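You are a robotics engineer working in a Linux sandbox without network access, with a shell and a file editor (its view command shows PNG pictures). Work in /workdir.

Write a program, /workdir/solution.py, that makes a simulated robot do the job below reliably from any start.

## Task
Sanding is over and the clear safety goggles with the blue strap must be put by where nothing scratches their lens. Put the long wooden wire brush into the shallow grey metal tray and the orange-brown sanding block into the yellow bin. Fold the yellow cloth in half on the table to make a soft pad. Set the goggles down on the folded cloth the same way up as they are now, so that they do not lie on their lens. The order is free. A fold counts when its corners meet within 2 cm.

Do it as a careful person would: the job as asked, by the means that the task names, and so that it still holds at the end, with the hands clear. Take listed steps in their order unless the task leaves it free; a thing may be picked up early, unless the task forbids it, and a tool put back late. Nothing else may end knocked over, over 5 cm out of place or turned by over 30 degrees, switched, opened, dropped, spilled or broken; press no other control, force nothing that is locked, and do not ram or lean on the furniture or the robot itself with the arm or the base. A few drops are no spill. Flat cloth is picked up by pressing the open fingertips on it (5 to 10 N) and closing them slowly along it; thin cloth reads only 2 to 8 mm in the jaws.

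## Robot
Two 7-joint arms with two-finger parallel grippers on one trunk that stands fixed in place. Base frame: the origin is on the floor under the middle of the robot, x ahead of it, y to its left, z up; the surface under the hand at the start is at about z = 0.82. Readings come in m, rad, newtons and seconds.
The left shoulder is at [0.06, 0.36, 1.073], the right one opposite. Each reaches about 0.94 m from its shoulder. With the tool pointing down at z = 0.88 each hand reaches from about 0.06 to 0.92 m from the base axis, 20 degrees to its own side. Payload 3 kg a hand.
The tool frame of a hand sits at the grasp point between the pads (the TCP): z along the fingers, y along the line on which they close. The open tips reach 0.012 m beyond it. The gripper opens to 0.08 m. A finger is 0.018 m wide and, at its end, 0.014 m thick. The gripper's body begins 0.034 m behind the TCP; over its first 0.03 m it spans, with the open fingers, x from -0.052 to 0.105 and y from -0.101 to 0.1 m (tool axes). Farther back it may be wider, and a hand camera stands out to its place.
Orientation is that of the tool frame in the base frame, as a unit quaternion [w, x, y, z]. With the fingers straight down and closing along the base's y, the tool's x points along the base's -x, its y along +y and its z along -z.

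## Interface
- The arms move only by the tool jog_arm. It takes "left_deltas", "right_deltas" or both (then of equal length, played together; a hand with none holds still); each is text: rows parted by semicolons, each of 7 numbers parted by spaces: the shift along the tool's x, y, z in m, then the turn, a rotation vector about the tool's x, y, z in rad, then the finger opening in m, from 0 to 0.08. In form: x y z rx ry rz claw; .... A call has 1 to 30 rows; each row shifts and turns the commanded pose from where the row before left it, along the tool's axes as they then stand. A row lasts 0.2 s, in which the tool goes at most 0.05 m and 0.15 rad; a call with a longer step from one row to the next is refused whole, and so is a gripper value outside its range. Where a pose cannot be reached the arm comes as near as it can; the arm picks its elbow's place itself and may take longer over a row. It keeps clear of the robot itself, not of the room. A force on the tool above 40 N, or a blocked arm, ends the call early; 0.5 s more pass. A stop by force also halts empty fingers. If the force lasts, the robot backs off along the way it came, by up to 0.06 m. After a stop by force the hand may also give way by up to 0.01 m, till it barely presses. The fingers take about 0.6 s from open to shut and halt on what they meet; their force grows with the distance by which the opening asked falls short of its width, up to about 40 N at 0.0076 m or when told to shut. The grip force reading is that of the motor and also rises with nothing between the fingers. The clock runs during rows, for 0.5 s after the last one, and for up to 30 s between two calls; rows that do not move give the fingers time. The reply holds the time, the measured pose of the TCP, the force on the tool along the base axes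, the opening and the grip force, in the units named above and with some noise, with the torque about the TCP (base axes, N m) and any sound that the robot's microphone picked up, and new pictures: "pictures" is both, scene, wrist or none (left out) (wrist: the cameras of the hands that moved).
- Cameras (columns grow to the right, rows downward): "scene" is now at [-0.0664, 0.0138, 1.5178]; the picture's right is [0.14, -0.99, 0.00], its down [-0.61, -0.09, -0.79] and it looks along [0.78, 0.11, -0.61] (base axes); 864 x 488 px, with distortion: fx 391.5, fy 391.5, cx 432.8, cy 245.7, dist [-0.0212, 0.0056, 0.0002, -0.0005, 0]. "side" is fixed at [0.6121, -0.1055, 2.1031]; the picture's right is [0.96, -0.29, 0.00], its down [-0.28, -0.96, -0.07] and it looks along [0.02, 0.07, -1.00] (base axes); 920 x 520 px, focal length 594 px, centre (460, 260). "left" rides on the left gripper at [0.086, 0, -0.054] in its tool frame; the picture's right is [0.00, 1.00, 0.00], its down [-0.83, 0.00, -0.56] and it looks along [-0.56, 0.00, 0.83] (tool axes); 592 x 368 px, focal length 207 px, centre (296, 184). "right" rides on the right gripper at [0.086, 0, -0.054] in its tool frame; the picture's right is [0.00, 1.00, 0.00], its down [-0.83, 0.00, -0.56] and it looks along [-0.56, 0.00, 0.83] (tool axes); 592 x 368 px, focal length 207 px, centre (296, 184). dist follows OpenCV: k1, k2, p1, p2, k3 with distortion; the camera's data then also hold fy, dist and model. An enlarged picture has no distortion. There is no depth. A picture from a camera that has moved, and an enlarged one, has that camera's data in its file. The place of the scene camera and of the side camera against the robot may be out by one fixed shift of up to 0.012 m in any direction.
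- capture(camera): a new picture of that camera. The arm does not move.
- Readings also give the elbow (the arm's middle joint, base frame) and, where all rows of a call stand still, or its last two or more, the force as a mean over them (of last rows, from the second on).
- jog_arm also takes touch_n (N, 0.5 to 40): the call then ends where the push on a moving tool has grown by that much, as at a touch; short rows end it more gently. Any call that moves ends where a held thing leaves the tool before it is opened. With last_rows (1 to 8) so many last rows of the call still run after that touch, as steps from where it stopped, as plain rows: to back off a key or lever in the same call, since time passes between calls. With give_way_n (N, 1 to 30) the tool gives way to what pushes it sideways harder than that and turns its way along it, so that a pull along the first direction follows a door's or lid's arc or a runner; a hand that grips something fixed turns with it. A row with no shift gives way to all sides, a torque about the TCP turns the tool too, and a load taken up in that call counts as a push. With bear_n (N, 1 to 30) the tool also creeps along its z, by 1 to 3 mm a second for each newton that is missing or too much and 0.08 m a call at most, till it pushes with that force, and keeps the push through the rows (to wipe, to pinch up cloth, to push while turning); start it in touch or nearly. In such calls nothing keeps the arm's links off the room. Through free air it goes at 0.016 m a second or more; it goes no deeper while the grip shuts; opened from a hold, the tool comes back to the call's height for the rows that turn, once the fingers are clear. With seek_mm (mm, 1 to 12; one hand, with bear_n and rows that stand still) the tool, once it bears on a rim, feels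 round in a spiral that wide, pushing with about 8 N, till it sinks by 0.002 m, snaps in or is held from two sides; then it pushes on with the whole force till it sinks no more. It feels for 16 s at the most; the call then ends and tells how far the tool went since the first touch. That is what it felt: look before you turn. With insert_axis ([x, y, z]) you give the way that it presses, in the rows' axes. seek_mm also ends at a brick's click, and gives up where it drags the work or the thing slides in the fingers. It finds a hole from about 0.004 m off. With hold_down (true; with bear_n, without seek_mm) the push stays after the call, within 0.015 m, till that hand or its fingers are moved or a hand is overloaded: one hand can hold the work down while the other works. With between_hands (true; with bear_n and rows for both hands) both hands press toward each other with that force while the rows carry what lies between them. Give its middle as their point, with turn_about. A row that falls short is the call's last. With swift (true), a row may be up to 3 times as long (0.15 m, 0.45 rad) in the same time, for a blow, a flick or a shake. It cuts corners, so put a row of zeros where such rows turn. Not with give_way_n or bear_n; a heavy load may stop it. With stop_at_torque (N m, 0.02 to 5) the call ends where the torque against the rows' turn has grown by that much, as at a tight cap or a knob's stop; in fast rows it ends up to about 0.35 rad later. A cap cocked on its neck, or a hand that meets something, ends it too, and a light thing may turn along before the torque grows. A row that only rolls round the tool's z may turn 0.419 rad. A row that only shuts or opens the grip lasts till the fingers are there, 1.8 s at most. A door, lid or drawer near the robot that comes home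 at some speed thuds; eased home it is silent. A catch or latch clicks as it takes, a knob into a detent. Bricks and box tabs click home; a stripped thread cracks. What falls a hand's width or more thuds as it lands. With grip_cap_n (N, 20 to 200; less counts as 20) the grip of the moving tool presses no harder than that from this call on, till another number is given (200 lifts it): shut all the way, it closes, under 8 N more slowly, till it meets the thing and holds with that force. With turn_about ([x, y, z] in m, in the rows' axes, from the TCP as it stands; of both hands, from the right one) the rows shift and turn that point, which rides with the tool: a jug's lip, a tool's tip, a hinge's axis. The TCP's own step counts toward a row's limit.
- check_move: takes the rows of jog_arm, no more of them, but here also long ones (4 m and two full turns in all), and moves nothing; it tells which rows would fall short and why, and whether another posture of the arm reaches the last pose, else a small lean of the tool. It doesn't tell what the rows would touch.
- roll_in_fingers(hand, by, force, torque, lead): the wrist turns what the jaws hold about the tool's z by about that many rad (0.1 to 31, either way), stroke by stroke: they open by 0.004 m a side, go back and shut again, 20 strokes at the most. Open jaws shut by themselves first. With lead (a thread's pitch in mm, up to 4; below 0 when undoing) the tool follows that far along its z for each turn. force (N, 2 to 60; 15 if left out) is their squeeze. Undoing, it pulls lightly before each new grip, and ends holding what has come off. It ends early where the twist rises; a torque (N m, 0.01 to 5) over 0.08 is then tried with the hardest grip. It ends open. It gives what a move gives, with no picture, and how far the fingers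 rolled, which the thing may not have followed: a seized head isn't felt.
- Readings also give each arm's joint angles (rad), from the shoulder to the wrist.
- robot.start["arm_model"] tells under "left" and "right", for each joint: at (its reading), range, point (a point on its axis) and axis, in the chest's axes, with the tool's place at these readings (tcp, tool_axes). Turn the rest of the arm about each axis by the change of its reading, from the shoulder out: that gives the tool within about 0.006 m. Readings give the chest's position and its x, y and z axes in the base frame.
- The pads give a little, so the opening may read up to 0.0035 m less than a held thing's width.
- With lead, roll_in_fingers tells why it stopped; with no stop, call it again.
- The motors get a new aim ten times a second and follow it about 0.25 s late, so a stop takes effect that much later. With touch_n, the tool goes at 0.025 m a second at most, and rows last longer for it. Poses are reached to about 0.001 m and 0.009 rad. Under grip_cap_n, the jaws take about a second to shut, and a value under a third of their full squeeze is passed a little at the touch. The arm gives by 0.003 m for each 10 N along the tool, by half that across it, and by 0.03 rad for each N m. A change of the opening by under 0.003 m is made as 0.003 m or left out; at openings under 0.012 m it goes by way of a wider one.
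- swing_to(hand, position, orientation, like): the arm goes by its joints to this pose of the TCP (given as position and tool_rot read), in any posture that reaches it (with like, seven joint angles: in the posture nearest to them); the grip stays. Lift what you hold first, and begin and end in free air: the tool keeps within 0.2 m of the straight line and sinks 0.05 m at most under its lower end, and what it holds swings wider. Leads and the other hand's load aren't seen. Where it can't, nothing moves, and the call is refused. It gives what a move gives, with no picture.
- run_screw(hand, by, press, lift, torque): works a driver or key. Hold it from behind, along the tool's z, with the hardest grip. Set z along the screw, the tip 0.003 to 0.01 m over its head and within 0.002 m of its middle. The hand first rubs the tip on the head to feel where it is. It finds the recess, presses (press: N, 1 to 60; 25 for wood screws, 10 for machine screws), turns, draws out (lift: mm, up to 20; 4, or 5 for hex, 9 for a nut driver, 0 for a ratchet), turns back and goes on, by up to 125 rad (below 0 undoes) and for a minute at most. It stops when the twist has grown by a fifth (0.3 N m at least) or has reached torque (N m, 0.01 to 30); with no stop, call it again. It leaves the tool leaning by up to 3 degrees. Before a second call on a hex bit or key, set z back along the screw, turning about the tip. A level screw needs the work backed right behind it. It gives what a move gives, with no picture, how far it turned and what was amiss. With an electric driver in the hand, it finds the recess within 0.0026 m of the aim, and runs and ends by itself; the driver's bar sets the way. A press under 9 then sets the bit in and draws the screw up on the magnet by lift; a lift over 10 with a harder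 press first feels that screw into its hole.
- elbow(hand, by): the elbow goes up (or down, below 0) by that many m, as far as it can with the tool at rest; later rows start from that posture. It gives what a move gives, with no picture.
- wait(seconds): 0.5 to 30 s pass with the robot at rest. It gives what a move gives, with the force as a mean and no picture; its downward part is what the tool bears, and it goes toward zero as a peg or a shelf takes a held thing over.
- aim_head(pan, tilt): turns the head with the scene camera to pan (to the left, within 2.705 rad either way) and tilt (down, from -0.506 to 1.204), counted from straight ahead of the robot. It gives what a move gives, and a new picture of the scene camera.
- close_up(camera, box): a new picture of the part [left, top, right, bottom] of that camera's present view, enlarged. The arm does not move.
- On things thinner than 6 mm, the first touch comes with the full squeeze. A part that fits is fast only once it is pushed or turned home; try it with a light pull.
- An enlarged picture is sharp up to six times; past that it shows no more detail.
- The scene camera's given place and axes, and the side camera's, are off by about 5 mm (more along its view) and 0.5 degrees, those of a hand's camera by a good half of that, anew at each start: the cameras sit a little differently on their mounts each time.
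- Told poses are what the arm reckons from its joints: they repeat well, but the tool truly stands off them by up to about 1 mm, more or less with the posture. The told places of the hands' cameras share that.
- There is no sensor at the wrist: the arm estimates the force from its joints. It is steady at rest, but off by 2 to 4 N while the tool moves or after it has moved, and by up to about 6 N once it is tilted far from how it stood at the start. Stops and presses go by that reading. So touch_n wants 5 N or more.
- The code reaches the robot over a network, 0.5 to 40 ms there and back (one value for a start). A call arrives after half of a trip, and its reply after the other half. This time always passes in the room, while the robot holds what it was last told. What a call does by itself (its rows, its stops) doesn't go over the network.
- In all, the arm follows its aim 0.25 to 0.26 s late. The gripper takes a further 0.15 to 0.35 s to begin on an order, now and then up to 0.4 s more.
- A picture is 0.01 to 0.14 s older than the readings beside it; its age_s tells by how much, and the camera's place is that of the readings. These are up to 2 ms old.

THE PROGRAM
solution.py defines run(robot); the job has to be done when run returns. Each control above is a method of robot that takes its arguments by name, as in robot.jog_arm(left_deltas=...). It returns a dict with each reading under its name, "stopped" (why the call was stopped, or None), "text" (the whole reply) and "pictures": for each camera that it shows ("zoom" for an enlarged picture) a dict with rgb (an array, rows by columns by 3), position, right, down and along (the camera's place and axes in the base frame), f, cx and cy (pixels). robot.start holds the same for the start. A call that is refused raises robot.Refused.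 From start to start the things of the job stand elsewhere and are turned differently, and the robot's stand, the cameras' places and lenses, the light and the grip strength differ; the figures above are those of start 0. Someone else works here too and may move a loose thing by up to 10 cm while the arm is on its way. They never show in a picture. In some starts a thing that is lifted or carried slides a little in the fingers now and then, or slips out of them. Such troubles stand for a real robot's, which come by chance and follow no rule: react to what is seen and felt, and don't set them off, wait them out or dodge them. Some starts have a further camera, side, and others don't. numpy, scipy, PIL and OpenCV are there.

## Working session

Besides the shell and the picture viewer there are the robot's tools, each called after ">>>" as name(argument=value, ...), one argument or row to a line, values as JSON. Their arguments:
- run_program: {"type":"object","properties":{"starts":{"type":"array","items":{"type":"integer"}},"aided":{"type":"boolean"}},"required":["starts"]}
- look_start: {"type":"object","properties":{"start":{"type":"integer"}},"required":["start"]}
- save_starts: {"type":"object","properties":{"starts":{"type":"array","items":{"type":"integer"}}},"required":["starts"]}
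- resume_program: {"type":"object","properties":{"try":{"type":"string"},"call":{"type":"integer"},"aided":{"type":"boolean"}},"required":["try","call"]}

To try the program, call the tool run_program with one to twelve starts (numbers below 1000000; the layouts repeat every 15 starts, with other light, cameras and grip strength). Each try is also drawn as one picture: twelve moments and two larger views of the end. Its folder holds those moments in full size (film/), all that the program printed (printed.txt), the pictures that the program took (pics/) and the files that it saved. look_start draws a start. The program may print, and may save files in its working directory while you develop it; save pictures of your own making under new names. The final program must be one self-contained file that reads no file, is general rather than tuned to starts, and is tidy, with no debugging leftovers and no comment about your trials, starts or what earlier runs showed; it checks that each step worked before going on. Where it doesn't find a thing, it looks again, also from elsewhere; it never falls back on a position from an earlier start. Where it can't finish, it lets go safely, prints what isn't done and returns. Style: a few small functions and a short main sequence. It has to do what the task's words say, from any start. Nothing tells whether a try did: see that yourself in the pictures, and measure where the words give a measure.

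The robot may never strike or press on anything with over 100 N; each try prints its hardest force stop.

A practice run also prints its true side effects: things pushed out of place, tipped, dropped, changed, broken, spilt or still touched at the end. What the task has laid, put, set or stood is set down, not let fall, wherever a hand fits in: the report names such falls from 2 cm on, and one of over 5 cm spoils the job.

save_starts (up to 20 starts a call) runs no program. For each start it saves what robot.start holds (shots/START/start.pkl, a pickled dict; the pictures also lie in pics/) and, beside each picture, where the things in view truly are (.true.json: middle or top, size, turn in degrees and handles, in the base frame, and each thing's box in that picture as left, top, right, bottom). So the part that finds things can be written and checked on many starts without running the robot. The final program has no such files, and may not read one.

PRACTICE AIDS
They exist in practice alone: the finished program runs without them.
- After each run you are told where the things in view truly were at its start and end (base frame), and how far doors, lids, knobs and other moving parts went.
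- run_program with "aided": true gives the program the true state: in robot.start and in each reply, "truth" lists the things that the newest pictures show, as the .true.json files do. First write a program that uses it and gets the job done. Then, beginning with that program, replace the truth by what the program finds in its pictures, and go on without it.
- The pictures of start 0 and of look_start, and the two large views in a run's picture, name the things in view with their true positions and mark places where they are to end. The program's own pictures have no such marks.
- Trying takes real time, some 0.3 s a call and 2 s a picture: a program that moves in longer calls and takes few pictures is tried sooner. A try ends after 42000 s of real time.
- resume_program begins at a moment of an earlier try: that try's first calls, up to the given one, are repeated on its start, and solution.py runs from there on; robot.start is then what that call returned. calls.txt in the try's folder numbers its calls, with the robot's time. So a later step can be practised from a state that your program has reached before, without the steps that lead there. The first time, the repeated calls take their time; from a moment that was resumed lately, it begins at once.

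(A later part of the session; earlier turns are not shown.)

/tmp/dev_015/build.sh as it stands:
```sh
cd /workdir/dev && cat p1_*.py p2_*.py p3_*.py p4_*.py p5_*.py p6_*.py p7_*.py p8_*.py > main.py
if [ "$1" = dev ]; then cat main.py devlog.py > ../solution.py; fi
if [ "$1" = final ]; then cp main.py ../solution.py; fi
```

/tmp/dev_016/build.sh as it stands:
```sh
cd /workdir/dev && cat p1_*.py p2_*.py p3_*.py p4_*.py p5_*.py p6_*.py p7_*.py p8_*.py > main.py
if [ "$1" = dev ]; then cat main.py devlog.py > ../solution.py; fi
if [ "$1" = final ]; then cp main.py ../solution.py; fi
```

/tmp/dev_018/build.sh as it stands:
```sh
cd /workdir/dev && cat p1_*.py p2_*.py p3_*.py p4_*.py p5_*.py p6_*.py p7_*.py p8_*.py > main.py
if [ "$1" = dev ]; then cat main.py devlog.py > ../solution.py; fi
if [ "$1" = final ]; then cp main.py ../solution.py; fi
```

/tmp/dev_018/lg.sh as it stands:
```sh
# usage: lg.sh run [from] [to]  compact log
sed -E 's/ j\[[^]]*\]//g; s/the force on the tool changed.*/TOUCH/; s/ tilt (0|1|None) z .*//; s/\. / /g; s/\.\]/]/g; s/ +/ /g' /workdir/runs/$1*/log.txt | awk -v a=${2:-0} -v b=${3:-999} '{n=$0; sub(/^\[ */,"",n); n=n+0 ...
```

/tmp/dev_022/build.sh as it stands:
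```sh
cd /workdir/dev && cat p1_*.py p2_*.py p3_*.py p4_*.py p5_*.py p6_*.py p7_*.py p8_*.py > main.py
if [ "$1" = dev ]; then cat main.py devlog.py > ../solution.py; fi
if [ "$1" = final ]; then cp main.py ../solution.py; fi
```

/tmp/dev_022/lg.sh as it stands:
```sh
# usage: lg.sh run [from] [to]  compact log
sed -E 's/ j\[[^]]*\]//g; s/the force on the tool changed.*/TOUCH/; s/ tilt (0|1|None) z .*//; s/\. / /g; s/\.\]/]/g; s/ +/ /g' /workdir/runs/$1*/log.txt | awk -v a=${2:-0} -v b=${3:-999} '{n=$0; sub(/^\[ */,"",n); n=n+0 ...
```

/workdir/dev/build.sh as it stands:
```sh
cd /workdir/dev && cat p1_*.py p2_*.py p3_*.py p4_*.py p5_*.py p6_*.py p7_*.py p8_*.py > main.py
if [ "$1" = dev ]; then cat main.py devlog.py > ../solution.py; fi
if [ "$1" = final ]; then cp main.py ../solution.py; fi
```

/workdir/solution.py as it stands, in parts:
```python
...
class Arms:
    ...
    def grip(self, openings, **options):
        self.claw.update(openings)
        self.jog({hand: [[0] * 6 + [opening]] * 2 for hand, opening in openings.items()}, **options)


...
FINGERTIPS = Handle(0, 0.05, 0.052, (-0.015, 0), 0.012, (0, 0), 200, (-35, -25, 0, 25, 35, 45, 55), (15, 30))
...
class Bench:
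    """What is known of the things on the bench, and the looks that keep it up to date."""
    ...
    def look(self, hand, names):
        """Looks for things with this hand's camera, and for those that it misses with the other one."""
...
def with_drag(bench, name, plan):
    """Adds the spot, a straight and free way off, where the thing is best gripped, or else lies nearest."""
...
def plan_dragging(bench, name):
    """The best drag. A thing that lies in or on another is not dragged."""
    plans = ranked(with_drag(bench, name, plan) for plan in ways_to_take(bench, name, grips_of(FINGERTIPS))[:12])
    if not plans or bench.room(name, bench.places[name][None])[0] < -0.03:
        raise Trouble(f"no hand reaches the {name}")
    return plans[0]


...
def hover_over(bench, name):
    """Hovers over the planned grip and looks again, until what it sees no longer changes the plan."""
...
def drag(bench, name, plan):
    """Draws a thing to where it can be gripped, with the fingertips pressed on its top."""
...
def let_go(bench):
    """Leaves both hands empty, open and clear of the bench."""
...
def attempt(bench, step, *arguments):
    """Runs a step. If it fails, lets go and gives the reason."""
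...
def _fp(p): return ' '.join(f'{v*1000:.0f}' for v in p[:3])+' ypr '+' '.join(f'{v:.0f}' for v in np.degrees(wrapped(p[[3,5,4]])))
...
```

>>> run_program(
  starts=[71,73,74,75,76,78,79,80,81,83],
  aided=true,
)

```text
start 71: the program ran to its end; ended at 174 s after 66 calls; force stops 0; side effects: none; picture: runs/023_start71/film.png
truly, at the start (base frame, m): wire brush middle [0.891, 0.019, 0.839], turned -163.0 degrees; silver plug tray top [0.686, -0.4, 0.824], turned 90.0 degrees; sanding block middle [0.926, -0.196, 0.837], turned -177.0 degrees; parts bin middle [0.898, -0.417, 0.87], turned 92.0 degrees; polishing cloth middle [0.599, -0.069, 0.821], its own corners [[0.732, -0.205, 0.821], [0.736, 0.055, 0.821], [0.473, 0.062, 0.821], [0.469, -0.198, 0.821]], 100% lying open; body repair table top top [0.71, -0.3, 0.82], turned 90.0 degrees; safety goggles middle [0.64, 0.264, 0.857], turned -12.0 degrees
truly, at the end (base frame, m): wire brush middle [0.891, 0.019, 0.839], turned -163.0 degrees; silver plug tray top [0.686, -0.4, 0.824], turned 90.0 degrees; sanding block middle [0.924, -0.417, 0.848], turned -84.0 degrees; parts bin middle [0.893, -0.417, 0.87], turned 92.0 degrees; polishing cloth middle [0.599, -0.069, 0.821], its own corners [[0.732, -0.205, 0.821], [0.736, 0.055, 0.821], [0.473, 0.062, 0.821], [0.469, -0.198, 0.821]], 100% lying open; body repair table top top [0.71, -0.3, 0.82], turned 90.0 degrees; safety goggles middle [0.64, 0.264, 0.857], turned -12.0 degrees; wheel weight middle [0.931, -0.415, 0.827], turned 94.0 degrees; wheel weight middle [0.936, -0.461, 0.827], turned 81.0 degrees; wheel weight middle [0.974, -0.408, 0.827], turned 105.0 degrees; wheel weight middle [0.982, -0.459, 0.827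], turned 103.0 degrees; plug tray middle [0.686, -0.4, 0.837], turned 90.0 degrees; car sponge middle [0.75, -0.8, 0.84]
block: an arm did not get to its pose
block: it slipped out of the jaws
result None set()
calls 66 t 174.2 cpu 39

start 73: the program ran to its end; ended at 120 s after 43 calls; force stops 0; side effects: none; picture: runs/023_start73/film.png
truly, at the start (base frame, m): wire brush middle [0.868, 0.239, 0.839], turned -14.0 degrees; silver plug tray top [0.5, -0.394, 0.824], turned 90.0 degrees; sanding block middle [0.908, -0.081, 0.837], turned -57.0 degrees; parts bin middle [0.88, -0.427, 0.87], turned 75.0 degrees; polishing cloth middle [0.549, -0.018, 0.821], its own corners [[0.682, -0.155, 0.821], [0.686, 0.106, 0.821], [0.423, 0.113, 0.821], [0.419, -0.148, 0.821]], 100% lying open; body repair table top top [0.66, -0.25, 0.82], turned 90.0 degrees; safety goggles middle [0.556, 0.281, 0.857], turned 139.0 degrees; plug tray middle [0.5, -0.394, 0.837], turned 90.0 degrees
truly, at the end (base frame, m): wire brush middle [0.868, 0.239, 0.839], turned -14.0 degrees; silver plug tray top [0.5, -0.394, 0.824], turned 90.0 degrees; sanding block middle [0.914, -0.433, 0.848], turned -105.0 degrees; parts bin middle [0.88, -0.427, 0.87], turned 75.0 degrees; polishing cloth middle [0.549, -0.018, 0.821], its own corners [[0.682, -0.155, 0.821], [0.686, 0.106, 0.821], [0.423, 0.113, 0.821], [0.419, -0.148, 0.821]], 100% lying open; body repair table top top [0.66, -0.25, 0.82], turned 90.0 degrees; safety goggles middle [0.556, 0.281, 0.857], turned 139.0 degrees; wheel weight middle [0.908, -0.481, 0.827], turned 64.0 degrees; wheel weight middle [0.917, -0.436, 0.827], turned 77.0 degrees; wheel weight middle [0.952, -0.493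, 0.827], turned 86.0 degrees; wheel weight middle [0.96, -0.441, 0.827], turned 87.0 degrees; car sponge middle [0.7, -0.75, 0.84]; plug tray middle [0.5, -0.394, 0.837], turned 90.0 degrees
block: it slipped out of the jaws
result None set()
calls 43 t 119.7 cpu 26

start 74: the program ran to its end; ended at 116 s after 45 calls; force stops 0; side effects: none; picture: runs/023_start74/film.png
truly, at the start (base frame, m): wire brush middle [0.892, 0.08, 0.839], turned -159.0 degrees; silver plug tray top [0.559, -0.35, 0.824], turned 90.0 degrees; sanding block middle [0.741, -0.166, 0.837], turned -83.0 degrees; parts bin middle [0.829, -0.418, 0.87], turned 156.0 degrees; polishing cloth middle [0.549, -0.018, 0.821], its own corners [[0.682, -0.155, 0.821], [0.686, 0.106, 0.821], [0.423, 0.113, 0.821], [0.419, -0.148, 0.821]], 100% lying open; body repair table top top [0.66, -0.25, 0.82], turned 90.0 degrees; safety goggles middle [0.521, 0.272, 0.857], turned -148.0 degrees; plug tray middle [0.559, -0.35, 0.837], turned 90.0 degrees
truly, at the end (base frame, m): wire brush middle [0.892, 0.08, 0.839], turned -159.0 degrees; silver plug tray top [0.559, -0.35, 0.824], turned 90.0 degrees; sanding block middle [0.839, -0.404, 0.846], turned -24.0 degrees; parts bin middle [0.829, -0.418, 0.87], turned 156.0 degrees; polishing cloth middle [0.549, -0.018, 0.821], its own corners [[0.682, -0.155, 0.821], [0.686, 0.106, 0.821], [0.423, 0.113, 0.821], [0.419, -0.148, 0.821]], 100% lying open; body repair table top top [0.66, -0.25, 0.82], turned 90.0 degrees; safety goggles middle [0.521, 0.272, 0.857], turned -148.0 degrees; wheel weight middle [0.888, -0.399, 0.827], turned 145.0 degrees; wheel weight middle [0.845, -0.383, 0.827], turned 157.0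 degrees; wheel weight middle [0.906, -0.357, 0.827], turned 167.0 degrees; wheel weight middle [0.857, -0.342, 0.827], turned 168.0 degrees; plug tray middle [0.559, -0.35, 0.837], turned 90.0 degrees; car sponge middle [0.7, -0.75, 0.84]
block: test drop
block: the hand met something on its way down to the block
result None set()
calls 45 t 115.6 cpu 30

start 75: the program ran to its end; ended at 138 s after 54 calls; force stops 0; side effects: none; picture: runs/023_start75/film.png
truly, at the start (base frame, m): wire brush middle [0.852, 0.223, 0.839], turned 51.0 degrees; silver plug tray top [0.644, -0.3, 0.824], turned 90.0 degrees; sanding block middle [0.88, -0.091, 0.837], turned -30.0 degrees; parts bin middle [0.896, -0.365, 0.87], turned -157.0 degrees; polishing cloth middle [0.599, 0.032, 0.821], its own corners [[0.732, -0.105, 0.821], [0.736, 0.156, 0.821], [0.473, 0.163, 0.821], [0.469, -0.098, 0.821]], 100% lying open; body repair table top top [0.71, -0.2, 0.82], turned 90.0 degrees; safety goggles middle [0.609, 0.33, 0.857], turned 111.0 degrees; plug tray middle [0.644, -0.3, 0.837], turned 90.0 degrees; wheel weight middle [0.86, -0.293, 0.827], turned -145.0 degrees; wheel weight middle [0.881, -0.33, 0.827], turned -156.0 degrees; wheel weight middle [0.905, -0.267, 0.827], turned -146.0 degrees; wheel weight middle [0.923, -0.31, 0.827], turned -169.0 degrees
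truly, at the end (base frame, m): wire brush middle [0.852, 0.223, 0.839], turned 51.0 degrees; silver plug tray top [0.644, -0.3, 0.824], turned 90.0 degrees; sanding block middle [0.885, -0.367, 0.845], turned 22.0 degrees; parts bin middle [0.896, -0.365, 0.87], turned -157.0 degrees; polishing cloth middle [0.599, 0.032, 0.821], its own corners [[0.732, -0.105, 0.821], [0.736, 0.156, 0.821], [0.473, 0.163, 0.821], [0.469, -0.098, 0.821]], 100% lying open; body repair table top top [0.71, -0.2, 0.82], turned 90.0 degrees; safety goggles middle [0.609, 0.33, 0.857], turned 111.0 degrees; wheel weight middle [0.881, -0.329, 0.827], turned -156.0 degrees; wheel weight middle [0.86, -0.293, 0.827], turned -145.0 degrees; wheel weight middle [0.923, -0.31, 0.827], turned -169.0 degrees; wheel weight middle [0.905, -0.267, 0.827], turned -146.0 degrees; plug tray middle [0.644, -0.3, 0.837], turned 90.0 degrees; car sponge middle [0.75, -0.7, 0.84]; car sponge middle [0.6, -0.7, 0.84]
block: the hand met something on its way down to the block
block: test drop
result None set()
calls 54 t 137.9 cpu 33

start 76: the program ran to its end; ended at 113 s after 43 calls; force stops 0; side effects: none; picture: runs/023_start76/film.png
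truly, at the start (base frame, m): wire brush middle [0.892, 0.23, 0.839], turned -37.0 degrees; silver plug tray top [0.665, -0.3, 0.824], turned 90.0 degrees; sanding block middle [0.83, 0.042, 0.837], turned 47.0 degrees; parts bin middle [0.888, -0.324, 0.87], turned 28.0 degrees; polishing cloth middle [0.599, 0.031, 0.821], its own corners [[0.732, -0.105, 0.821], [0.736, 0.155, 0.821], [0.473, 0.162, 0.821], [0.469, -0.098, 0.821]], 100% lying open; body repair table top top [0.71, -0.2, 0.82], turned 90.0 degrees; safety goggles middle [0.661, 0.373, 0.857], turned -26.0 degrees
truly, at the end (base frame, m): wire brush middle [0.892, 0.23, 0.839], turned -37.0 degrees; silver plug tray top [0.665, -0.3, 0.824], turned 90.0 degrees; sanding block middle [0.877, -0.329, 0.845], turned 26.0 degrees; parts bin middle [0.888, -0.324, 0.87], turned 28.0 degrees; polishing cloth middle [0.599, 0.031, 0.821], its own corners [[0.732, -0.105, 0.821], [0.736, 0.155, 0.821], [0.473, 0.162, 0.821], [0.469, -0.098, 0.821]], 100% lying open; body repair table top top [0.71, -0.2, 0.82], turned 90.0 degrees; safety goggles middle [0.661, 0.373, 0.857], turned -26.0 degrees; wheel weight middle [0.867, -0.381, 0.827], turned 16.0 degrees; wheel weight middle [0.906, -0.358, 0.827], turned 29.0 degrees; wheel weight middle [0.888, -0.422, 0.827], turned 39.0 degrees; wheel weight middle [0.931, -0.393, 0.827], turned 40.0 degrees; plug tray middle [0.665, -0.3, 0.837], turned 90.0 degrees; car sponge middle [0.75, -0.7, 0.84]
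block: test drop
result None set()
calls 43 t 113.5 cpu 29

start 78: the program ran to its end; ended at 101 s after 35 calls; force stops 0; side effects: none; picture: runs/023_start78/film.png
truly, at the start (base frame, m): wire brush middle [0.829, 0.208, 0.839], turned 75.0 degrees; silver plug tray top [0.5, -0.275, 0.824], turned 90.0 degrees; sanding block middle [0.871, -0.073, 0.837], turned 163.0 degrees; parts bin middle [0.784, -0.283, 0.87], turned -79.0 degrees; polishing cloth middle [0.549, 0.081, 0.821], its own corners [[0.682, -0.055, 0.821], [0.686, 0.205, 0.821], [0.423, 0.212, 0.821], [0.419, -0.048, 0.821]], 100% lying open; body repair table top top [0.66, -0.15, 0.82], turned 90.0 degrees; safety goggles middle [0.533, 0.397, 0.857], turned 134.0 degrees; plug tray middle [0.5, -0.275, 0.837], turned 90.0 degrees; wheel weight middle [0.69, -0.254, 0.827], turned -69.0 degrees
truly, at the end (base frame, m): wire brush middle [0.829, 0.208, 0.839], turned 75.0 degrees; silver plug tray top [0.5, -0.275, 0.824], turned 90.0 degrees; sanding block middle [0.775, -0.281, 0.86], turned -80.0 degrees; parts bin middle [0.784, -0.283, 0.87], turned -79.0 degrees; polishing cloth middle [0.549, 0.081, 0.821], its own corners [[0.682, -0.055, 0.821], [0.686, 0.205, 0.821], [0.423, 0.212, 0.821], [0.419, -0.048, 0.821]], 100% lying open; body repair table top top [0.66, -0.15, 0.82], turned 90.0 degrees; safety goggles middle [0.533, 0.397, 0.857], turned 134.0 degrees; wheel weight middle [0.747, -0.29, 0.827], turned -79.0 degrees; wheel weight middle [0.737, -0.245, 0.827], turned -91.0 degrees; wheel weight middle [0.706, -0.303, 0.827], turned -67.0 degrees; wheel weight middle [0.69, -0.254, 0.827], turned -69.0 degrees; plug tray middle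 [0.5, -0.275, 0.837], turned 90.0 degrees; car sponge middle [0.7, -0.65, 0.84]; car sponge middle [0.55, -0.65, 0.84]
block: test drop
result None set()
calls 35 t 101.2 cpu 28

start 79: the program ran to its end; ended at 92 s after 35 calls; force stops 0; side effects: none; picture: runs/023_start79/film.png
truly, at the start (base frame, m): wire brush middle [0.854, 0.219, 0.839], turned 27.0 degrees; silver plug tray top [0.617, -0.25, 0.824], turned 90.0 degrees; sanding block middle [0.762, 0.037, 0.837], turned 141.0 degrees; parts bin middle [0.828, -0.401, 0.87], turned -20.0 degrees; polishing cloth middle [0.549, 0.081, 0.821], its own corners [[0.682, -0.055, 0.821], [0.686, 0.205, 0.821], [0.423, 0.212, 0.821], [0.419, -0.048, 0.821]], 100% lying open; body repair table top top [0.66, -0.15, 0.82], turned 90.0 degrees; safety goggles middle [0.459, 0.414, 0.857], turned -144.0 degrees; plug tray middle [0.617, -0.25, 0.837], turned 90.0 degrees
truly, at the end (base frame, m): wire brush middle [0.854, 0.219, 0.839], turned 27.0 degrees; silver plug tray top [0.617, -0.25, 0.824], turned 90.0 degrees; sanding block middle [0.819, -0.415, 0.846], turned 158.0 degrees; parts bin middle [0.828, -0.401, 0.87], turned -20.0 degrees; polishing cloth middle [0.549, 0.081, 0.821], its own corners [[0.682, -0.055, 0.821], [0.686, 0.205, 0.821], [0.423, 0.212, 0.821], [0.419, -0.048, 0.821]], 100% lying open; body repair table top top [0.66, -0.15, 0.82], turned 90.0 degrees; safety goggles middle [0.459, 0.414, 0.857], turned -144.0 degrees; wheel weight middle [0.771, -0.423, 0.827], turned -32.0 degrees; wheel weight middle [0.816, -0.437, 0.827], turned -19.0 degrees; wheel weight middle [0.755, -0.467, 0.827], turned -9.0 degrees; wheel weight middle [0.806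, -0.479, 0.827], turned -8.0 degrees; plug tray middle [0.617, -0.25, 0.837], turned 90.0 degrees; car sponge middle [0.7, -0.65, 0.84]; car sponge middle [0.55, -0.65, 0.84]
block: test drop
result None set()
calls 35 t 91.5 cpu 27

start 80: the program ran to its end; ended at 181 s after 74 calls; force stops 0; side effects: none; picture: runs/023_start80/film.png
truly, at the start (base frame, m): wire brush middle [0.815, 0.205, 0.839], turned 26.0 degrees; silver plug tray top [0.57, -0.25, 0.824], turned 90.0 degrees; sanding block middle [0.775, 0.046, 0.837], turned -51.0 degrees; parts bin middle [0.766, -0.483, 0.87], turned -84.0 degrees; polishing cloth middle [0.549, 0.081, 0.821], its own corners [[0.682, -0.055, 0.821], [0.686, 0.205, 0.821], [0.423, 0.212, 0.821], [0.419, -0.048, 0.821]], 100% lying open; body repair table top top [0.66, -0.15, 0.82], turned 90.0 degrees; safety goggles middle [0.455, 0.379, 0.857], turned 147.0 degrees; plug tray middle [0.57, -0.25, 0.837], turned 90.0 degrees
truly, at the end (base frame, m): wire brush middle [0.815, 0.205, 0.839], turned 26.0 degrees; silver plug tray top [0.57, -0.25, 0.824], turned 90.0 degrees; sanding block middle [0.736, -0.485, 0.848], turned 98.0 degrees; parts bin middle [0.766, -0.483, 0.87], turned -84.0 degrees; polishing cloth middle [0.549, 0.081, 0.821], its own corners [[0.682, -0.055, 0.821], [0.686, 0.205, 0.821], [0.423, 0.212, 0.821], [0.419, -0.048, 0.821]], 100% lying open; body repair table top top [0.66, -0.15, 0.82], turned 90.0 degrees; safety goggles middle [0.455, 0.379, 0.857], turned 147.0 degrees; wheel weight middle [0.728, -0.487, 0.827], turned -83.0 degrees; wheel weight middle [0.686, -0.497, 0.827], turned -72.0 degrees; wheel weight middle [0.721, -0.441,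 0.827], turned -96.0 degrees; wheel weight middle [0.675, -0.446, 0.827], turned -73.0 degrees; car sponge middle [0.7, -0.65, 0.84]; car sponge middle [0.55, -0.65, 0.84]; plug tray middle [0.57, -0.25, 0.837], turned 90.0 degrees
block: the hand met something on its way down to the block
block: test drop
result None set()
calls 74 t 180.5 cpu 39

start 81: the program ran to its end; ended at 93 s after 34 calls; force stops 0; side effects: none; picture: runs/023_start81/film.png
truly, at the start (base frame, m): wire brush middle [0.933, 0.144, 0.839], turned -174.0 degrees; silver plug tray top [0.596, -0.3, 0.824], turned 90.0 degrees; sanding block middle [0.813, 0.016, 0.837], turned -146.0 degrees; parts bin middle [0.827, -0.309, 0.87], turned 41.0 degrees; polishing cloth middle [0.599, 0.032, 0.821], its own corners [[0.732, -0.105, 0.821], [0.736, 0.156, 0.821], [0.473, 0.163, 0.821], [0.469, -0.098, 0.821]], 100% lying open; body repair table top top [0.71, -0.2, 0.82], turned 90.0 degrees; safety goggles middle [0.51, 0.365, 0.857], turned 17.0 degrees; plug tray middle [0.596, -0.3, 0.837], turned 90.0 degrees
truly, at the end (base frame, m): wire brush middle [0.933, 0.144, 0.839], turned -174.0 degrees; silver plug tray top [0.596, -0.3, 0.824], turned 90.0 degrees; sanding block middle [0.853, -0.332, 0.848], turned 40.0 degrees; parts bin middle [0.827, -0.309, 0.87], turned 41.0 degrees; polishing cloth middle [0.599, 0.032, 0.821], its own corners [[0.732, -0.105, 0.821], [0.736, 0.156, 0.821], [0.473, 0.163, 0.821], [0.469, -0.098, 0.821]], 100% lying open; body repair table top top [0.71, -0.2, 0.82], turned 90.0 degrees; safety goggles middle [0.51, 0.365, 0.857], turned 17.0 degrees; wheel weight middle [0.82, -0.369, 0.827], turned 29.0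 degrees; wheel weight middle [0.854, -0.337, 0.827], turned 42.0 degrees; wheel weight middle [0.849, -0.404, 0.827], turned 52.0 degrees; wheel weight middle [0.884, -0.366, 0.827], turned 53.0 degrees; plug tray middle [0.596, -0.3, 0.837], turned 90.0 degrees; car sponge middle [0.75, -0.7, 0.84]; car sponge middle [0.6, -0.7, 0.84]
block: test drop
result None set()
calls 34 t 92.6 cpu 25

start 83: the program ran to its end; ended at 141 s after 55 calls; force stops 0; side effects: none; picture: runs/023_start83/film.png
truly, at the start (base frame, m): wire brush middle [0.737, 0.155, 0.839], turned -39.0 degrees; silver plug tray top [0.581, -0.2, 0.824], turned 90.0 degrees; sanding block middle [0.743, -0.036, 0.837], turned -134.0 degrees; parts bin middle [0.784, -0.284, 0.87], turned -177.0 degrees; polishing cloth middle [0.499, 0.132, 0.821], its own corners [[0.632, -0.005, 0.821], [0.636, 0.256, 0.821], [0.373, 0.263, 0.821], [0.369, 0.002, 0.821]], 100% lying open; body repair table top top [0.61, -0.1, 0.82], turned 90.0 degrees; safety goggles middle [0.595, 0.431, 0.857], turned -178.0 degrees; plug tray middle [0.581, -0.2, 0.837], turned 90.0 degrees; wheel weight middle [0.774, -0.204, 0.827], turned -165.0 degrees; wheel weight middle [0.782, -0.246, 0.827], turned -176.0 degrees
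truly, at the end (base frame, m): wire brush middle [0.737, 0.155, 0.839], turned -39.0 degrees; silver plug tray top [0.581, -0.2, 0.824], turned 90.0 degrees; sanding block middle [0.782, -0.274, 0.846], turned -175.0 degrees; parts bin middle [0.784, -0.284, 0.87], turned -177.0 degrees; polishing cloth middle [0.499, 0.132, 0.821], its own corners [[0.632, -0.005, 0.821], [0.636, 0.256, 0.821], [0.373, 0.263, 0.821], [0.369, 0.002, 0.821]], 100% lying open; body repair table top top [0.61, -0.1, 0.82], turned 90.0 degrees; safety goggles middle [0.595, 0.431, 0.857], turned -178.0 degrees; wheel weight middle [0.782, -0.245, 0.827], turned -176.0 degrees; wheel weight middle [0.774, -0.204, 0.827], turned -165.0 degrees; wheel weight middle [0.828, -0.241, 0.827], turned 172.0 degrees; wheel weight middle [0.825, -0.195, 0.827], turned -166.0 degrees; plug tray middle [0.581, -0.2, 0.837], turned 90.0 degrees; car sponge middle [0.65, -0.6, 0.84]; car sponge middle [0.5, -0.6, 0.84]
block: the jaws missed the block
block: test drop
result None set()
calls 55 t 140.6 cpu 37
```

```bash
cd /workdir && sh dev/build.sh final; for s in 71 73 74 75 76 78 79 80 81 83; do echo "== $s"; grep -E "DROP|drag|TROUBLE|MOVED|plan_taking|put done" runs/023_start$s/log.txt | cut -c1-130; done | head -150
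```

```text
== 71
[  3   2.1]   plan_taking cost 3.9 right s-24 906 -202 843 ypr -176 30 0 r0.688 RELAY 0.9s
[ 17  53.0] put done ['right']
[ 18  53.0]   plan_taking cost 10.7 right s-12 812 -205 843 ypr -59 10 5 r0.677  1.1s
[ 25  77.5] DROP at 835 -296 936 ypr 4 10 -6 room 0.012
[ 27  80.8] put TROUBLE an arm did not get to its pose
[ 34  94.5] put done ['right']
[ 37  98.8]   plan_taking cost 10.6 right s-12 807 -193 843 ypr 94 10 0 r0.684  1.1s
[ 45 124.6] put TROUBLE it slipped out of the jaws
[ 51 133.5]   plan_taking cost 10.4 right s-12 799 -189 843 ypr 87 10 0 r0.682  1.0s
[ 65 174.2] put done ['right']
== 73
[  3   1.9]   plan_taking cost 5.4 right s-15 894 -80 870 ypr 15 -35 0 r0.694  1.2s
[ 11  41.1]   ** MOVED sanding block [0.908, -0.08, 0.837] -> [0.812, -0.107, 0.837] -57.0 0
[ 12  43.0] drag done ['block']
[ 13  43.0]   plan_taking cost 4.4 right s-36 795 -76 843 ypr -56 0 5 r0.683  0.3s
[ 19  59.6] DROP at 825 -275 935 ypr 12 0 -6 room 0.013
[ 20  62.8] put TROUBLE it slipped out of the jaws
[ 26  70.5]   plan_taking cost 9.2 right s36 896 -217 843 ypr -162 20 5 r0.696  1.0s
[ 42 119.7] put done ['right']
== 74
[  3   1.5]   plan_taking cost 1.0 right s36 740 -196 843 ypr 98 10 0 r0.617  0.6s
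[ 10  37.5] DROP at 775 -251 863 ypr 113 10 -2 room 0.02
[ 12  40.5] put TROUBLE test drop
[ 18  50.4]   plan_taking cost 1.3 right s-36 749 -174 843 ypr -69 10 0 r0.631  0.5s
[ 23  66.8]   ** MOVED sanding block [0.769, -0.216, 0.837] -> [0.837, -0.149, 0.837] -71.0 0
[ 25  69.3] take TROUBLE the hand met something on its way down to the block
[ 29  74.8]   plan_taking cost 1.8 right s36 842 -176 843 ypr 112 20 -5 r0.693  0.5s
[ 44 115.6] put done ['right']
== 75
[  3   2.1]   plan_taking cost 7.4 right s-36 856 -67 846 ypr -30 -12 10 r0.711  1.0s
[  8  32.8]   ** MOVED sanding block [0.88, -0.091, 0.837] -> [0.892, -0.014, 0.837] -34.0 0
[ 10  35.9] take TROUBLE the hand met something on its way down to the block
[ 14  41.7]   plan_taking cost 7.6 right s-15 886 -15 870 ypr 30 -35 0 r0.710  1.4s
[ 22  69.0]   ** MOVED sanding block [0.894, -0.013, 0.837] -> [0.823, -0.077, 0.837] -22.0 0
[ 23  70.9] drag done ['block']
[ 24  70.9]   plan_taking cost 3.2 right s-24 799 -67 843 ypr -18 -12 0 r0.677  0.2s
[ 30  86.5] DROP at 828 -193 865 ypr -2 -12 0 room 0.011
[ 32  89.9] put TROUBLE test drop
[ 38  98.1]   plan_taking cost 3.4 right s-24 832 -186 843 ypr -1 -12 -5 r0.669  0.1s
[ 53 137.9] put done ['right']
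== 76
[  3   2.0]   plan_taking cost 6.6 right s-36 813 13 843 ypr 46 -12 -5 r0.710  0.1s
[ 10  37.0] DROP at 814 -171 938 ypr 38 -12 -3 room 0.023
[ 12  41.6] put TROUBLE test drop
[ 18  50.0]   plan_taking cost 4.9 right s-15 837 -143 870 ypr -45 -25 0 r0.681  0.9s
[ 26  75.2]   ** MOVED sanding block [0.839, -0.151, 0.837] -> [0.824, -0.095, 0.837] 32.0 0
[ 27  77.1] drag done ['block']
[ 28  77.1]   plan_taking cost 3.8 right s-24 806 -108 843 ypr 32 -12 -5 r0.657  0.1s
[ 42 113.5] put done ['right']
== 78
[  3   1.6]   plan_taking cost 4.7 right s-24 848 -71 843 ypr -17 -12 5 r0.710  0.3s
[ 10  37.0] DROP at 797 -153 947 ypr 21 -12 6 room 0.014
[ 12  41.7] put TROUBLE test drop
[ 17  48.4]   plan_taking cost 5.6 right s-15 844 -135 874 ypr 120 25 -15 r0.668  1.3s
[ 20  61.8]   plan_taking cost 2.9 right s-12 809 -128 878 ypr -2 -12 -15 r0.675  0.5s
[ 34 101.2] put done ['right']
== 79
[  3   2.4]   plan_taking cost 2.1 right s-36 740 59 843 ypr -41 0 5 r0.694  0.5s
[ 10  36.7] DROP at 763 -201 850 ypr -28 0 2 room 0.015
[ 12  41.3] put TROUBLE test drop
[ 17  47.8]   plan_taking cost 0.9 right s-36 778 -181 843 ypr -49 10 0 r0.670  0.4s
[ 20  57.7]   plan_taking cost 1.2 right s-36 764 -202 843 ypr -19 0 0 r0.634  0.3s
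[ 34  91.5] put done ['right']
== 80
[  3   2.3]   plan_taking cost 5.0 right s12 787 39 844 ypr 131 0 -10 r0.708  0.3s
[  8  34.4]   ** MOVED sanding block [0.775, 0.046, 0.837] -> [0.842, 0.026, 0.837] -51.0 0
[ 10  37.4] take TROUBLE the hand met something on its way down to the block
[ 14  44.7]   plan_taking cost 2.8 left s-36 826 60 843 ypr -52 -12 5 r0.692 RELAY 1.4s
[ 27  77.9] put done ['left']
[ 28  77.9]   plan_taking cost 0.9 right s-36 717 -75 843 ypr -31 10 0 r0.650  0.8s
[ 35  99.8] DROP at 726 -343 937 ypr 46 10 -0 room 0.024
[ 37 104.9] put TROUBLE test drop
[ 43 113.2]   plan_taking cost 1.0 right s36 779 -291 843 ypr 40 10 -5 r0.655 RELAY 1.6s
[ 46 124.0]   plan_taking cost 4.0 right s36 780 -299 847 ypr 35 20 -10 r0.685 RELAY 1.5s
[ 58 149.9] put done ['right']
[ 59 149.9]   plan_taking cost 1.0 right s-36 728 -308 843 ypr 59 10 -5 r0.590  0.4s
[ 73 180.5] put done ['right']
== 81
[  3   1.4]   plan_taking cost 3.9 right s-24 799 2 843 ypr 35 -12 -5 r0.694  0.2s
[ 10  35.9] DROP at 790 -132 941 ypr 37 -12 0 room 0.01
[ 12  39.8] put TROUBLE test drop
[ 17  46.6]   plan_taking cost 2.7 right s36 844 -102 843 ypr -153 10 5 r0.702  0.1s
[ 33  92.6] put done ['right']
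== 83
[  3   2.1]   plan_taking cost 0.9 right s-36 722 -63 843 ypr 44 10 0 r0.673  0.3s
[  8  32.8]   ** MOVED sanding block [0.743, -0.036, 0.837] -> [0.796, -0.018, 0.837] -134.0 0
[ 10  37.2] take TROUBLE the jaws missed the block
[ 15  44.2]   plan_taking cost 1.7 right s-36 776 -45 843 ypr 46 0 -5 r0.688  0.2s
[ 22  66.9] DROP at 770 -120 887 ypr 31 -0 -3 room 0.018
[ 24  70.2] put TROUBLE test drop
[ 30  78.5]   plan_taking cost 1.5 right s-15 791 -118 867 ypr 15 0 0 r0.681  1.2s
[ 38 104.3]   ** MOVED sanding block [0.8, -0.113, 0.837] -> [0.758, -0.072, 0.837] -147.0 0
[ 39 106.2] drag done ['block']
[ 40 106.2]   plan_taking cost 1.0 right s-36 734 -91 843 ypr 33 10 -5 r0.671  0.5s
[ 54 140.6] put done ['right']
```

```bash
cd /workdir && diff solution.py dev/main.py && echo final; sh dev/lg.sh 023_start71 24 66 | grep -v " fit \| view " | cut -c1-210
```

```text
final
[ 24 75.7] rx11 819 -202 843 ypr -58 10 5 w79.9 F[0, -1, 2] {'touch_n': 5} 
[ 25 77.5] rx2 818 -202 843 ypr -58 10 5 w67.2 F[0, -1, 2] {'grip_cap_n': 200} 
[ 25 77.5] take done ['block']
[ 25 77.5] plan_putting cost 10.5 right s-12 920 -429 859 ypr 90 10 -20 r0.710 0.0s
[ 25 77.5] DROP at 835 -296 936 ypr 4 10 -6 room 0.012
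[ 26 79.9] rx15 824 -244 958 ypr -30 10 1 w66.1 F[0, 0, 0] right hand out of reach, approached as far as the arm can: row 8 (row 8: the arm is stretched; short by 0.006 m and 
[ 27 80.8] rx7 822 -247 958 ypr -27 10 -0 w66.1 F[0, -1, 0] right hand out of reach, approached as far as the arm can: row 1 (row 1: the arm is stretched; short by 0.005 m and
[ 27 80.8] put TROUBLE an arm did not get to its pose
[ 28 81.8] rx2 822 -247 958 ypr -27 10 -0 w66.1 F[0, -1, 0] 
[ 28 81.8] plan_putting cost 1.5 right s-12 802 -189 843 ypr 90 10 0 r0.683 0.2s
[ 29 86.3] rx19 802 -189 864 ypr 90 10 -0 w66.1 F[0, 1, 0] 
[ 29 86.3] plan_putting cost 1.5 right s-12 802 -189 843 ypr 90 10 0 r0.683 0.2s
[ 30 87.6] rx3 802 -188 864 ypr 90 10 -0 w66.1 F[0, 1, 0] 
[ 31 88.5] rx2 802 -189 859 ypr 90 10 -0 w66.1 F[-1, 0, 0] {'touch_n': 8} 
[ 32 91.2] rx11 802 -188 845 ypr 90 10 0 w65.9 F[-1, 0, 0] {'touch_n': 5} stopped in row 11 (right hand): TOUCH
[ 33 92.5] rx2 802 -188 845 ypr 90 10 0 w79.9 F[-1, 0, 1] 
[ 34 94.5] rx7 802 -189 972 ypr 90 10 0 w79.9 F[1, 0, 1] 
[ 34 94.5] put done ['right']
[ 34 94.5] let_go done []
[ 35 98.8] lx19 440 240 1219 ypr 0 -10 -0 w79.9 F[-2, 1, 0] | rx19 460 -269 1219 ypr -0 -10 -0 w79.9 F[0, 1, 1] 
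[ 37 98.8] plan_taking cost 10.6 right s-12 807 -193 843 ypr 94 10 0 r0.684 1.1s
[ 38 106.2] lx10 440 560 1200 ypr -34 0 0 w79.9 F[0, 0, 1] 
[ 39 110.6] rx19 806 -193 971 ypr 94 10 0 w79.9 F[1, 0, 1] 
[ 41 113.3] rx2 799 -186 974 ypr 90 10 0 w79.9 F[0, 1, 0] 
[ 42 118.6] rx24 799 -187 862 ypr 90 10 0 w79.9 F[1, 0, 2] {'touch_n': 8} 
[ 43 121.3] rx11 798 -186 842 ypr 90 10 0 w79.9 F[1, -1, 0] {'touch_n': 5} 
[ 44 123.2] rx2 798 -186 843 ypr 90 10 0 w65.9 F[0, -1, 2] {'grip_cap_n': 200} 
[ 44 123.2] take done ['block']
[ 44 123.2] plan_putting cost 10.5 right s-12 920 -428 859 ypr 90 10 -20 r0.710 0.0s
[ 45 124.6] rx15 814 -248 932 ypr 90 10 -5 w16.0 F[0, 0, 1] stopped in row 4 (right hand): the held thing left the tool; the commanded pose is now the
[ 45 124.6] put TROUBLE it slipped out of the jaws
[ 46 125.5] rx2 814 -248 932 ypr 90 10 -5 w0.0 F[0, 0, 1] 
[ 47 127.2] rx2 814 -248 932 ypr 90 10 -5 w79.7 F[0, -1, 1] 
[ 48 129.2] rx7 813 -248 1061 ypr 90 10 -5 w79.7 F[0, 0, 1] 
[ 48 129.2] let_go done []
[ 49 133.5] lx19 440 240 1220 ypr 0 -10 -0 w79.9 F[0, 0, 2] | rx19 460 -271 1220 ypr -0 -10 0 w79.7 F[0, 0, 1] 
[ 51 133.5] plan_taking cost 10.4 right s-12 799 -189 843 ypr 87 10 0 r0.682 1.0s
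[ 52 140.5] lx10 441 561 1201 ypr -35 0 0 w79.9 F[0, 1, 0] 
[ 53 144.6] rx17 798 -189 972 ypr 87 10 -0 w79.7 F[1, -1, 1] 
[ 55 147.2] rx2 791 -191 974 ypr 88 10 -0 w79.7 F[1, -1, 1] 
[ 56 152.5] rx24 790 -192 861 ypr 87 10 0 w79.7 F[1, 0, 2] {'touch_n': 8} 
[ 57 155.2] rx11 790 -192 844 ypr 87 10 0 w79.7 F[1, 0, 1] {'touch_n': 5} 
[ 58 157.1] rx2 790 -192 844 ypr 87 10 0 w66.1 F[1, 0, 1] {'grip_cap_n': 200} 
[ 58 157.1] take done ['block']
[ 58 157.1] plan_putting cost 10.2 right s-12 920 -428 859 ypr 91 10 -20 r0.710 0.0s
[ 59 160.4] rx14 920 -426 976 ypr 91 10 -20 w66.1 F[-1, 0, -2] 
[ 60 160.4] plan_putting cost 10.2 right s-12 921 -428 859 ypr 92 10 -20 r0.710 0.0s
[ 61 163.3] rx7 920 -428 977 ypr 92 10 -20 w66.1 F[-1, 0, -1] 
[ 62 168.3] rx22 921 -428 876 ypr 92 10 -20 w65.9 F[0, -2, 0] {'touch_n': 8} 
[ 63 171.0] rx11 921 -427 858 ypr 92 10 -20 w65.9 F[0, -2, 2] {'touch_n': 5} 
[ 64 172.3] rx2 921 -427 857 ypr 92 10 -20 w79.9 F[1, -2, 1] 
[ 65 174.2] rx7 920 -428 990 ypr 92 10 -20 w79.9 F[-1, 0, 0] 
[ 65 174.2] put done ['right']
[ 66 174.2] put_away done ['block']
```

```bash
cd /workdir && cat > dev/roll_hook.py <<'E'


# ---- development: forced drags with rolled hands
_hp=hand_poses; _want={}
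def hand_poses(grip,spots):
    p,c,s=_hp(grip,spots)
    if grip.handle is FINGERTIPS:
        k=(abs(abs(p[:,4])-_want['roll'])<0.05)&(abs(p[:,5])>=_want['pitch'][0])&(abs(p[:,5])<=_want['pitch'][1]); return p[k],c[k],s[k]
    return p,c,s
def _run(robot):
    bench=Bench(robot); attempt(bench,Bench.survey,["cloth","bin","tray","block","brush","goggles"])
    g=globals(); g['plan_taking']=lambda b,n:plan_dragging(b,n)
    _as=as_spots
    for name,roll,pitch in (('block',30,(20,40)),('block',15,(0,0)),('block',30,(44,46)),('brush',15,(20,40))):
        _want.update(roll=np.radians(roll),pitch=np.radians(pitch)); here=bench.places[name].copy()
        def spots(places,room,hand):
            s=_as(places,room,hand); s[:,4]+=10*(np.linalg.norm(places[:,:2]-here[:2],axis=1)<0.055); return s
        g['as_spots']=spots
        try:
            plan=hover_over(bench,name); q=with_drag(bench,name,plan); p0=bench.places[name].copy(); drag(bench,name,plan); bench.look(plan.grip.hand,[name])
            print(name,_fp(q.pose),'asked',((q.spot[:2]-p0[:2])*1000).round(),'got',((bench.places[name]-p0)*[1000,1000,57.3]).round())
        except Trouble as e: print(name,roll,e); let_go(bench)
BUDGET=110
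E
sh dev/build.sh dev && cat dev/roll_hook.py >> solution.py && python3 -c "import ast;ast.parse(open('solution.py').read())"
```

```text
(no output)
```

>>> run_program(
  starts=[85,87,88,90],
  aided=true,
)

```text
start 85: the program ran to its end; ended at 119 s after 38 calls; force stops 0; side effects: none; picture: runs/024_start85/film.png
truly, at the start (base frame, m): wire brush middle [0.708, 0.034, 0.839], turned 92.0 degrees; silver plug tray top [0.45, -0.234, 0.824], turned 90.0 degrees; sanding block middle [0.656, -0.23, 0.837], turned 134.0 degrees; parts bin middle [0.826, -0.421, 0.87], turned -3.0 degrees; polishing cloth middle [0.499, 0.131, 0.821], its own corners [[0.632, -0.005, 0.821], [0.636, 0.255, 0.821], [0.373, 0.262, 0.821], [0.369, 0.002, 0.821]], 100% lying open; body repair table top top [0.61, -0.1, 0.82], turned 90.0 degrees; safety goggles middle [0.52, 0.484, 0.857], turned -177.0 degrees; felt pad middle [0.8, 0.53, 0.84], turned -180.0 degrees; plug tray middle [0.45, -0.234, 0.837], turned 90.0 degrees
truly, at the end (base frame, m): wire brush middle [0.741, 0.079, 0.839], turned 90.0 degrees; silver plug tray top [0.45, -0.234, 0.824], turned 90.0 degrees; sanding block middle [0.624, -0.16, 0.837], turned 136.0 degrees; parts bin middle [0.826, -0.421, 0.87], turned -3.0 degrees; polishing cloth middle [0.499, 0.131, 0.821], its own corners [[0.632, -0.005, 0.821], [0.636, 0.255, 0.821], [0.373, 0.262, 0.821], [0.369, 0.002, 0.821]], 100% lying open; body repair table top top [0.61, -0.1, 0.82], turned 90.0 degrees; safety goggles middle [0.52, 0.484, 0.857], turned -177.0 degrees; car sponge middle [0.5, -0.6, 0.84]; car sponge middle [0.65, -0.6, 0.84]
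block 30 the fingertips could not draw the block
block 636 -250 872 ypr -45 0 15 asked [  0. 100.] got [-2. 98.  0.]
block 30 the fingertips could not draw the block
brush 695 40 877 ypr -30 -25 15 asked [30. 52.] got [33. 45. -3.]
calls 38 t 119.1 cpu 42

start 87: the program ran to its end; ended at 112 s after 37 calls; force stops 0; side effects: none; picture: runs/024_start87/film.png
truly, at the start (base frame, m): wire brush middle [0.869, 0.199, 0.839], turned 98.0 degrees; silver plug tray top [0.5, -0.2, 0.824], turned 90.0 degrees; sanding block middle [0.774, 0.001, 0.837], turned -120.0 degrees; parts bin middle [0.731, -0.334, 0.87], turned -114.0 degrees; polishing cloth middle [0.499, 0.131, 0.821], its own corners [[0.632, -0.005, 0.821], [0.636, 0.255, 0.821], [0.373, 0.262, 0.821], [0.369, 0.002, 0.821]], 100% lying open; body repair table top top [0.61, -0.1, 0.82], turned 90.0 degrees; safety goggles middle [0.518, 0.402, 0.857], turned 141.0 degrees; plug tray middle [0.5, -0.2, 0.837], turned 90.0 degrees
truly, at the end (base frame, m): wire brush middle [0.869, 0.199, 0.839], turned 98.0 degrees; silver plug tray top [0.5, -0.2, 0.824], turned 90.0 degrees; sanding block middle [0.716, 0.033, 0.837], turned -125.0 degrees; parts bin middle [0.731, -0.334, 0.87], turned -114.0 degrees; polishing cloth middle [0.499, 0.131, 0.821], its own corners [[0.632, -0.005, 0.821], [0.636, 0.255, 0.821], [0.373, 0.262, 0.821], [0.369, 0.002, 0.821]], 100% lying open; body repair table top top [0.61, -0.1, 0.82], turned 90.0 degrees; safety goggles middle [0.518, 0.402, 0.857], turned 141.0 degrees; felt pad middle [0.8, 0.53, 0.84], turned -180.0 degrees; car sponge middle [0.5, -0.6, 0.84]; car sponge middle [0.65, -0.6, 0.84]
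block 30 the fingertips could not draw the block
block 743 -0 872 ypr -90 0 15 asked [-20.  35.] got [-19.  34.  -5.]
block 30 the fingertips could not draw the block
brush 856 206 877 ypr -30 -25 15 asked [-87.  50.] got [1. 1. 0.]
calls 37 t 111.7 cpu 34

start 88: the program ran to its end; ended at 93 s after 31 calls; force stops 0; side effects: none; picture: runs/024_start88/film.png
truly, at the start (base frame, m): wire brush middle [0.868, 0.238, 0.839], turned -14.0 degrees; silver plug tray top [0.5, -0.394, 0.824], turned 90.0 degrees; sanding block middle [0.908, -0.081, 0.837], turned -57.0 degrees; parts bin middle [0.88, -0.427, 0.87], turned 75.0 degrees; polishing cloth middle [0.549, -0.019, 0.821], its own corners [[0.682, -0.155, 0.821], [0.686, 0.105, 0.821], [0.423, 0.112, 0.821], [0.419, -0.148, 0.821]], 100% lying open; body repair table top top [0.66, -0.25, 0.82], turned 90.0 degrees; safety goggles middle [0.556, 0.281, 0.857], turned 139.0 degrees; felt pad middle [0.85, 0.38, 0.84], turned -180.0 degrees; plug tray middle [0.5, -0.394, 0.837], turned 90.0 degrees
truly, at the end (base frame, m): wire brush middle [0.86, 0.244, 0.839], turned -14.0 degrees; silver plug tray top [0.5, -0.394, 0.824], turned 90.0 degrees; sanding block middle [0.878, -0.071, 0.837], turned -57.0 degrees; parts bin middle [0.88, -0.427, 0.87], turned 75.0 degrees; polishing cloth middle [0.549, -0.019, 0.821], its own corners [[0.682, -0.155, 0.821], [0.686, 0.105, 0.821], [0.423, 0.112, 0.821], [0.419, -0.148, 0.821]], 100% lying open; body repair table top top [0.66, -0.25, 0.82], turned 90.0 degrees; safety goggles middle [0.556, 0.281, 0.857], turned 139.0 degrees; felt pad middle [0.85, 0.38, 0.84], turned -180.0 degrees; car sponge middle [0.55, -0.75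, 0.84]; plug tray middle [0.5, -0.394, 0.837], turned 90.0 degrees
block 30 the fingertips could not draw the block
block 15 no hand reaches the block
block 30 the fingertips could not draw the block
brush 851 237 877 ypr 15 -25 15 asked [-87. -50.] got [-3.  5.  0.]
calls 31 t 92.8 cpu 21

start 90: the program ran to its end; ended at 96 s after 29 calls; force stops 0; side effects: none; picture: runs/024_start90/film.png
truly, at the start (base frame, m): wire brush middle [0.852, 0.223, 0.839], turned 51.0 degrees; silver plug tray top [0.644, -0.3, 0.824], turned 90.0 degrees; sanding block middle [0.88, -0.091, 0.837], turned -30.0 degrees; parts bin middle [0.896, -0.365, 0.87], turned -157.0 degrees; polishing cloth middle [0.599, 0.032, 0.821], its own corners [[0.732, -0.105, 0.821], [0.736, 0.156, 0.821], [0.473, 0.163, 0.821], [0.469, -0.098, 0.821]], 100% lying open; body repair table top top [0.71, -0.2, 0.82], turned 90.0 degrees; safety goggles middle [0.609, 0.33, 0.857], turned 111.0 degrees; plug tray middle [0.644, -0.3, 0.837], turned 90.0 degrees
truly, at the end (base frame, m): wire brush middle [0.901, 0.24, 0.839], turned 52.0 degrees; silver plug tray top [0.644, -0.3, 0.824], turned 90.0 degrees; sanding block middle [0.85, -0.116, 0.837], turned -30.0 degrees; parts bin middle [0.896, -0.365, 0.87], turned -157.0 degrees; polishing cloth middle [0.599, 0.032, 0.821], its own corners [[0.732, -0.105, 0.821], [0.736, 0.156, 0.821], [0.473, 0.163, 0.821], [0.469, -0.098, 0.821]], 100% lying open; body repair table top top [0.71, -0.2, 0.82], turned 90.0 degrees; safety goggles middle [0.609, 0.33, 0.857], turned 111.0 degrees; felt pad middle [0.9, 0.43, 0.84], turned -180.0 degrees; car sponge middle [0.6, -0.7, 0.84]
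block 30 the fingertips could not draw the block
block 15 no hand reaches the block
block 30 the fingertips could not draw the block
brush 15 the fingertips could not draw the brush
calls 29 t 95.6 cpu 24
```

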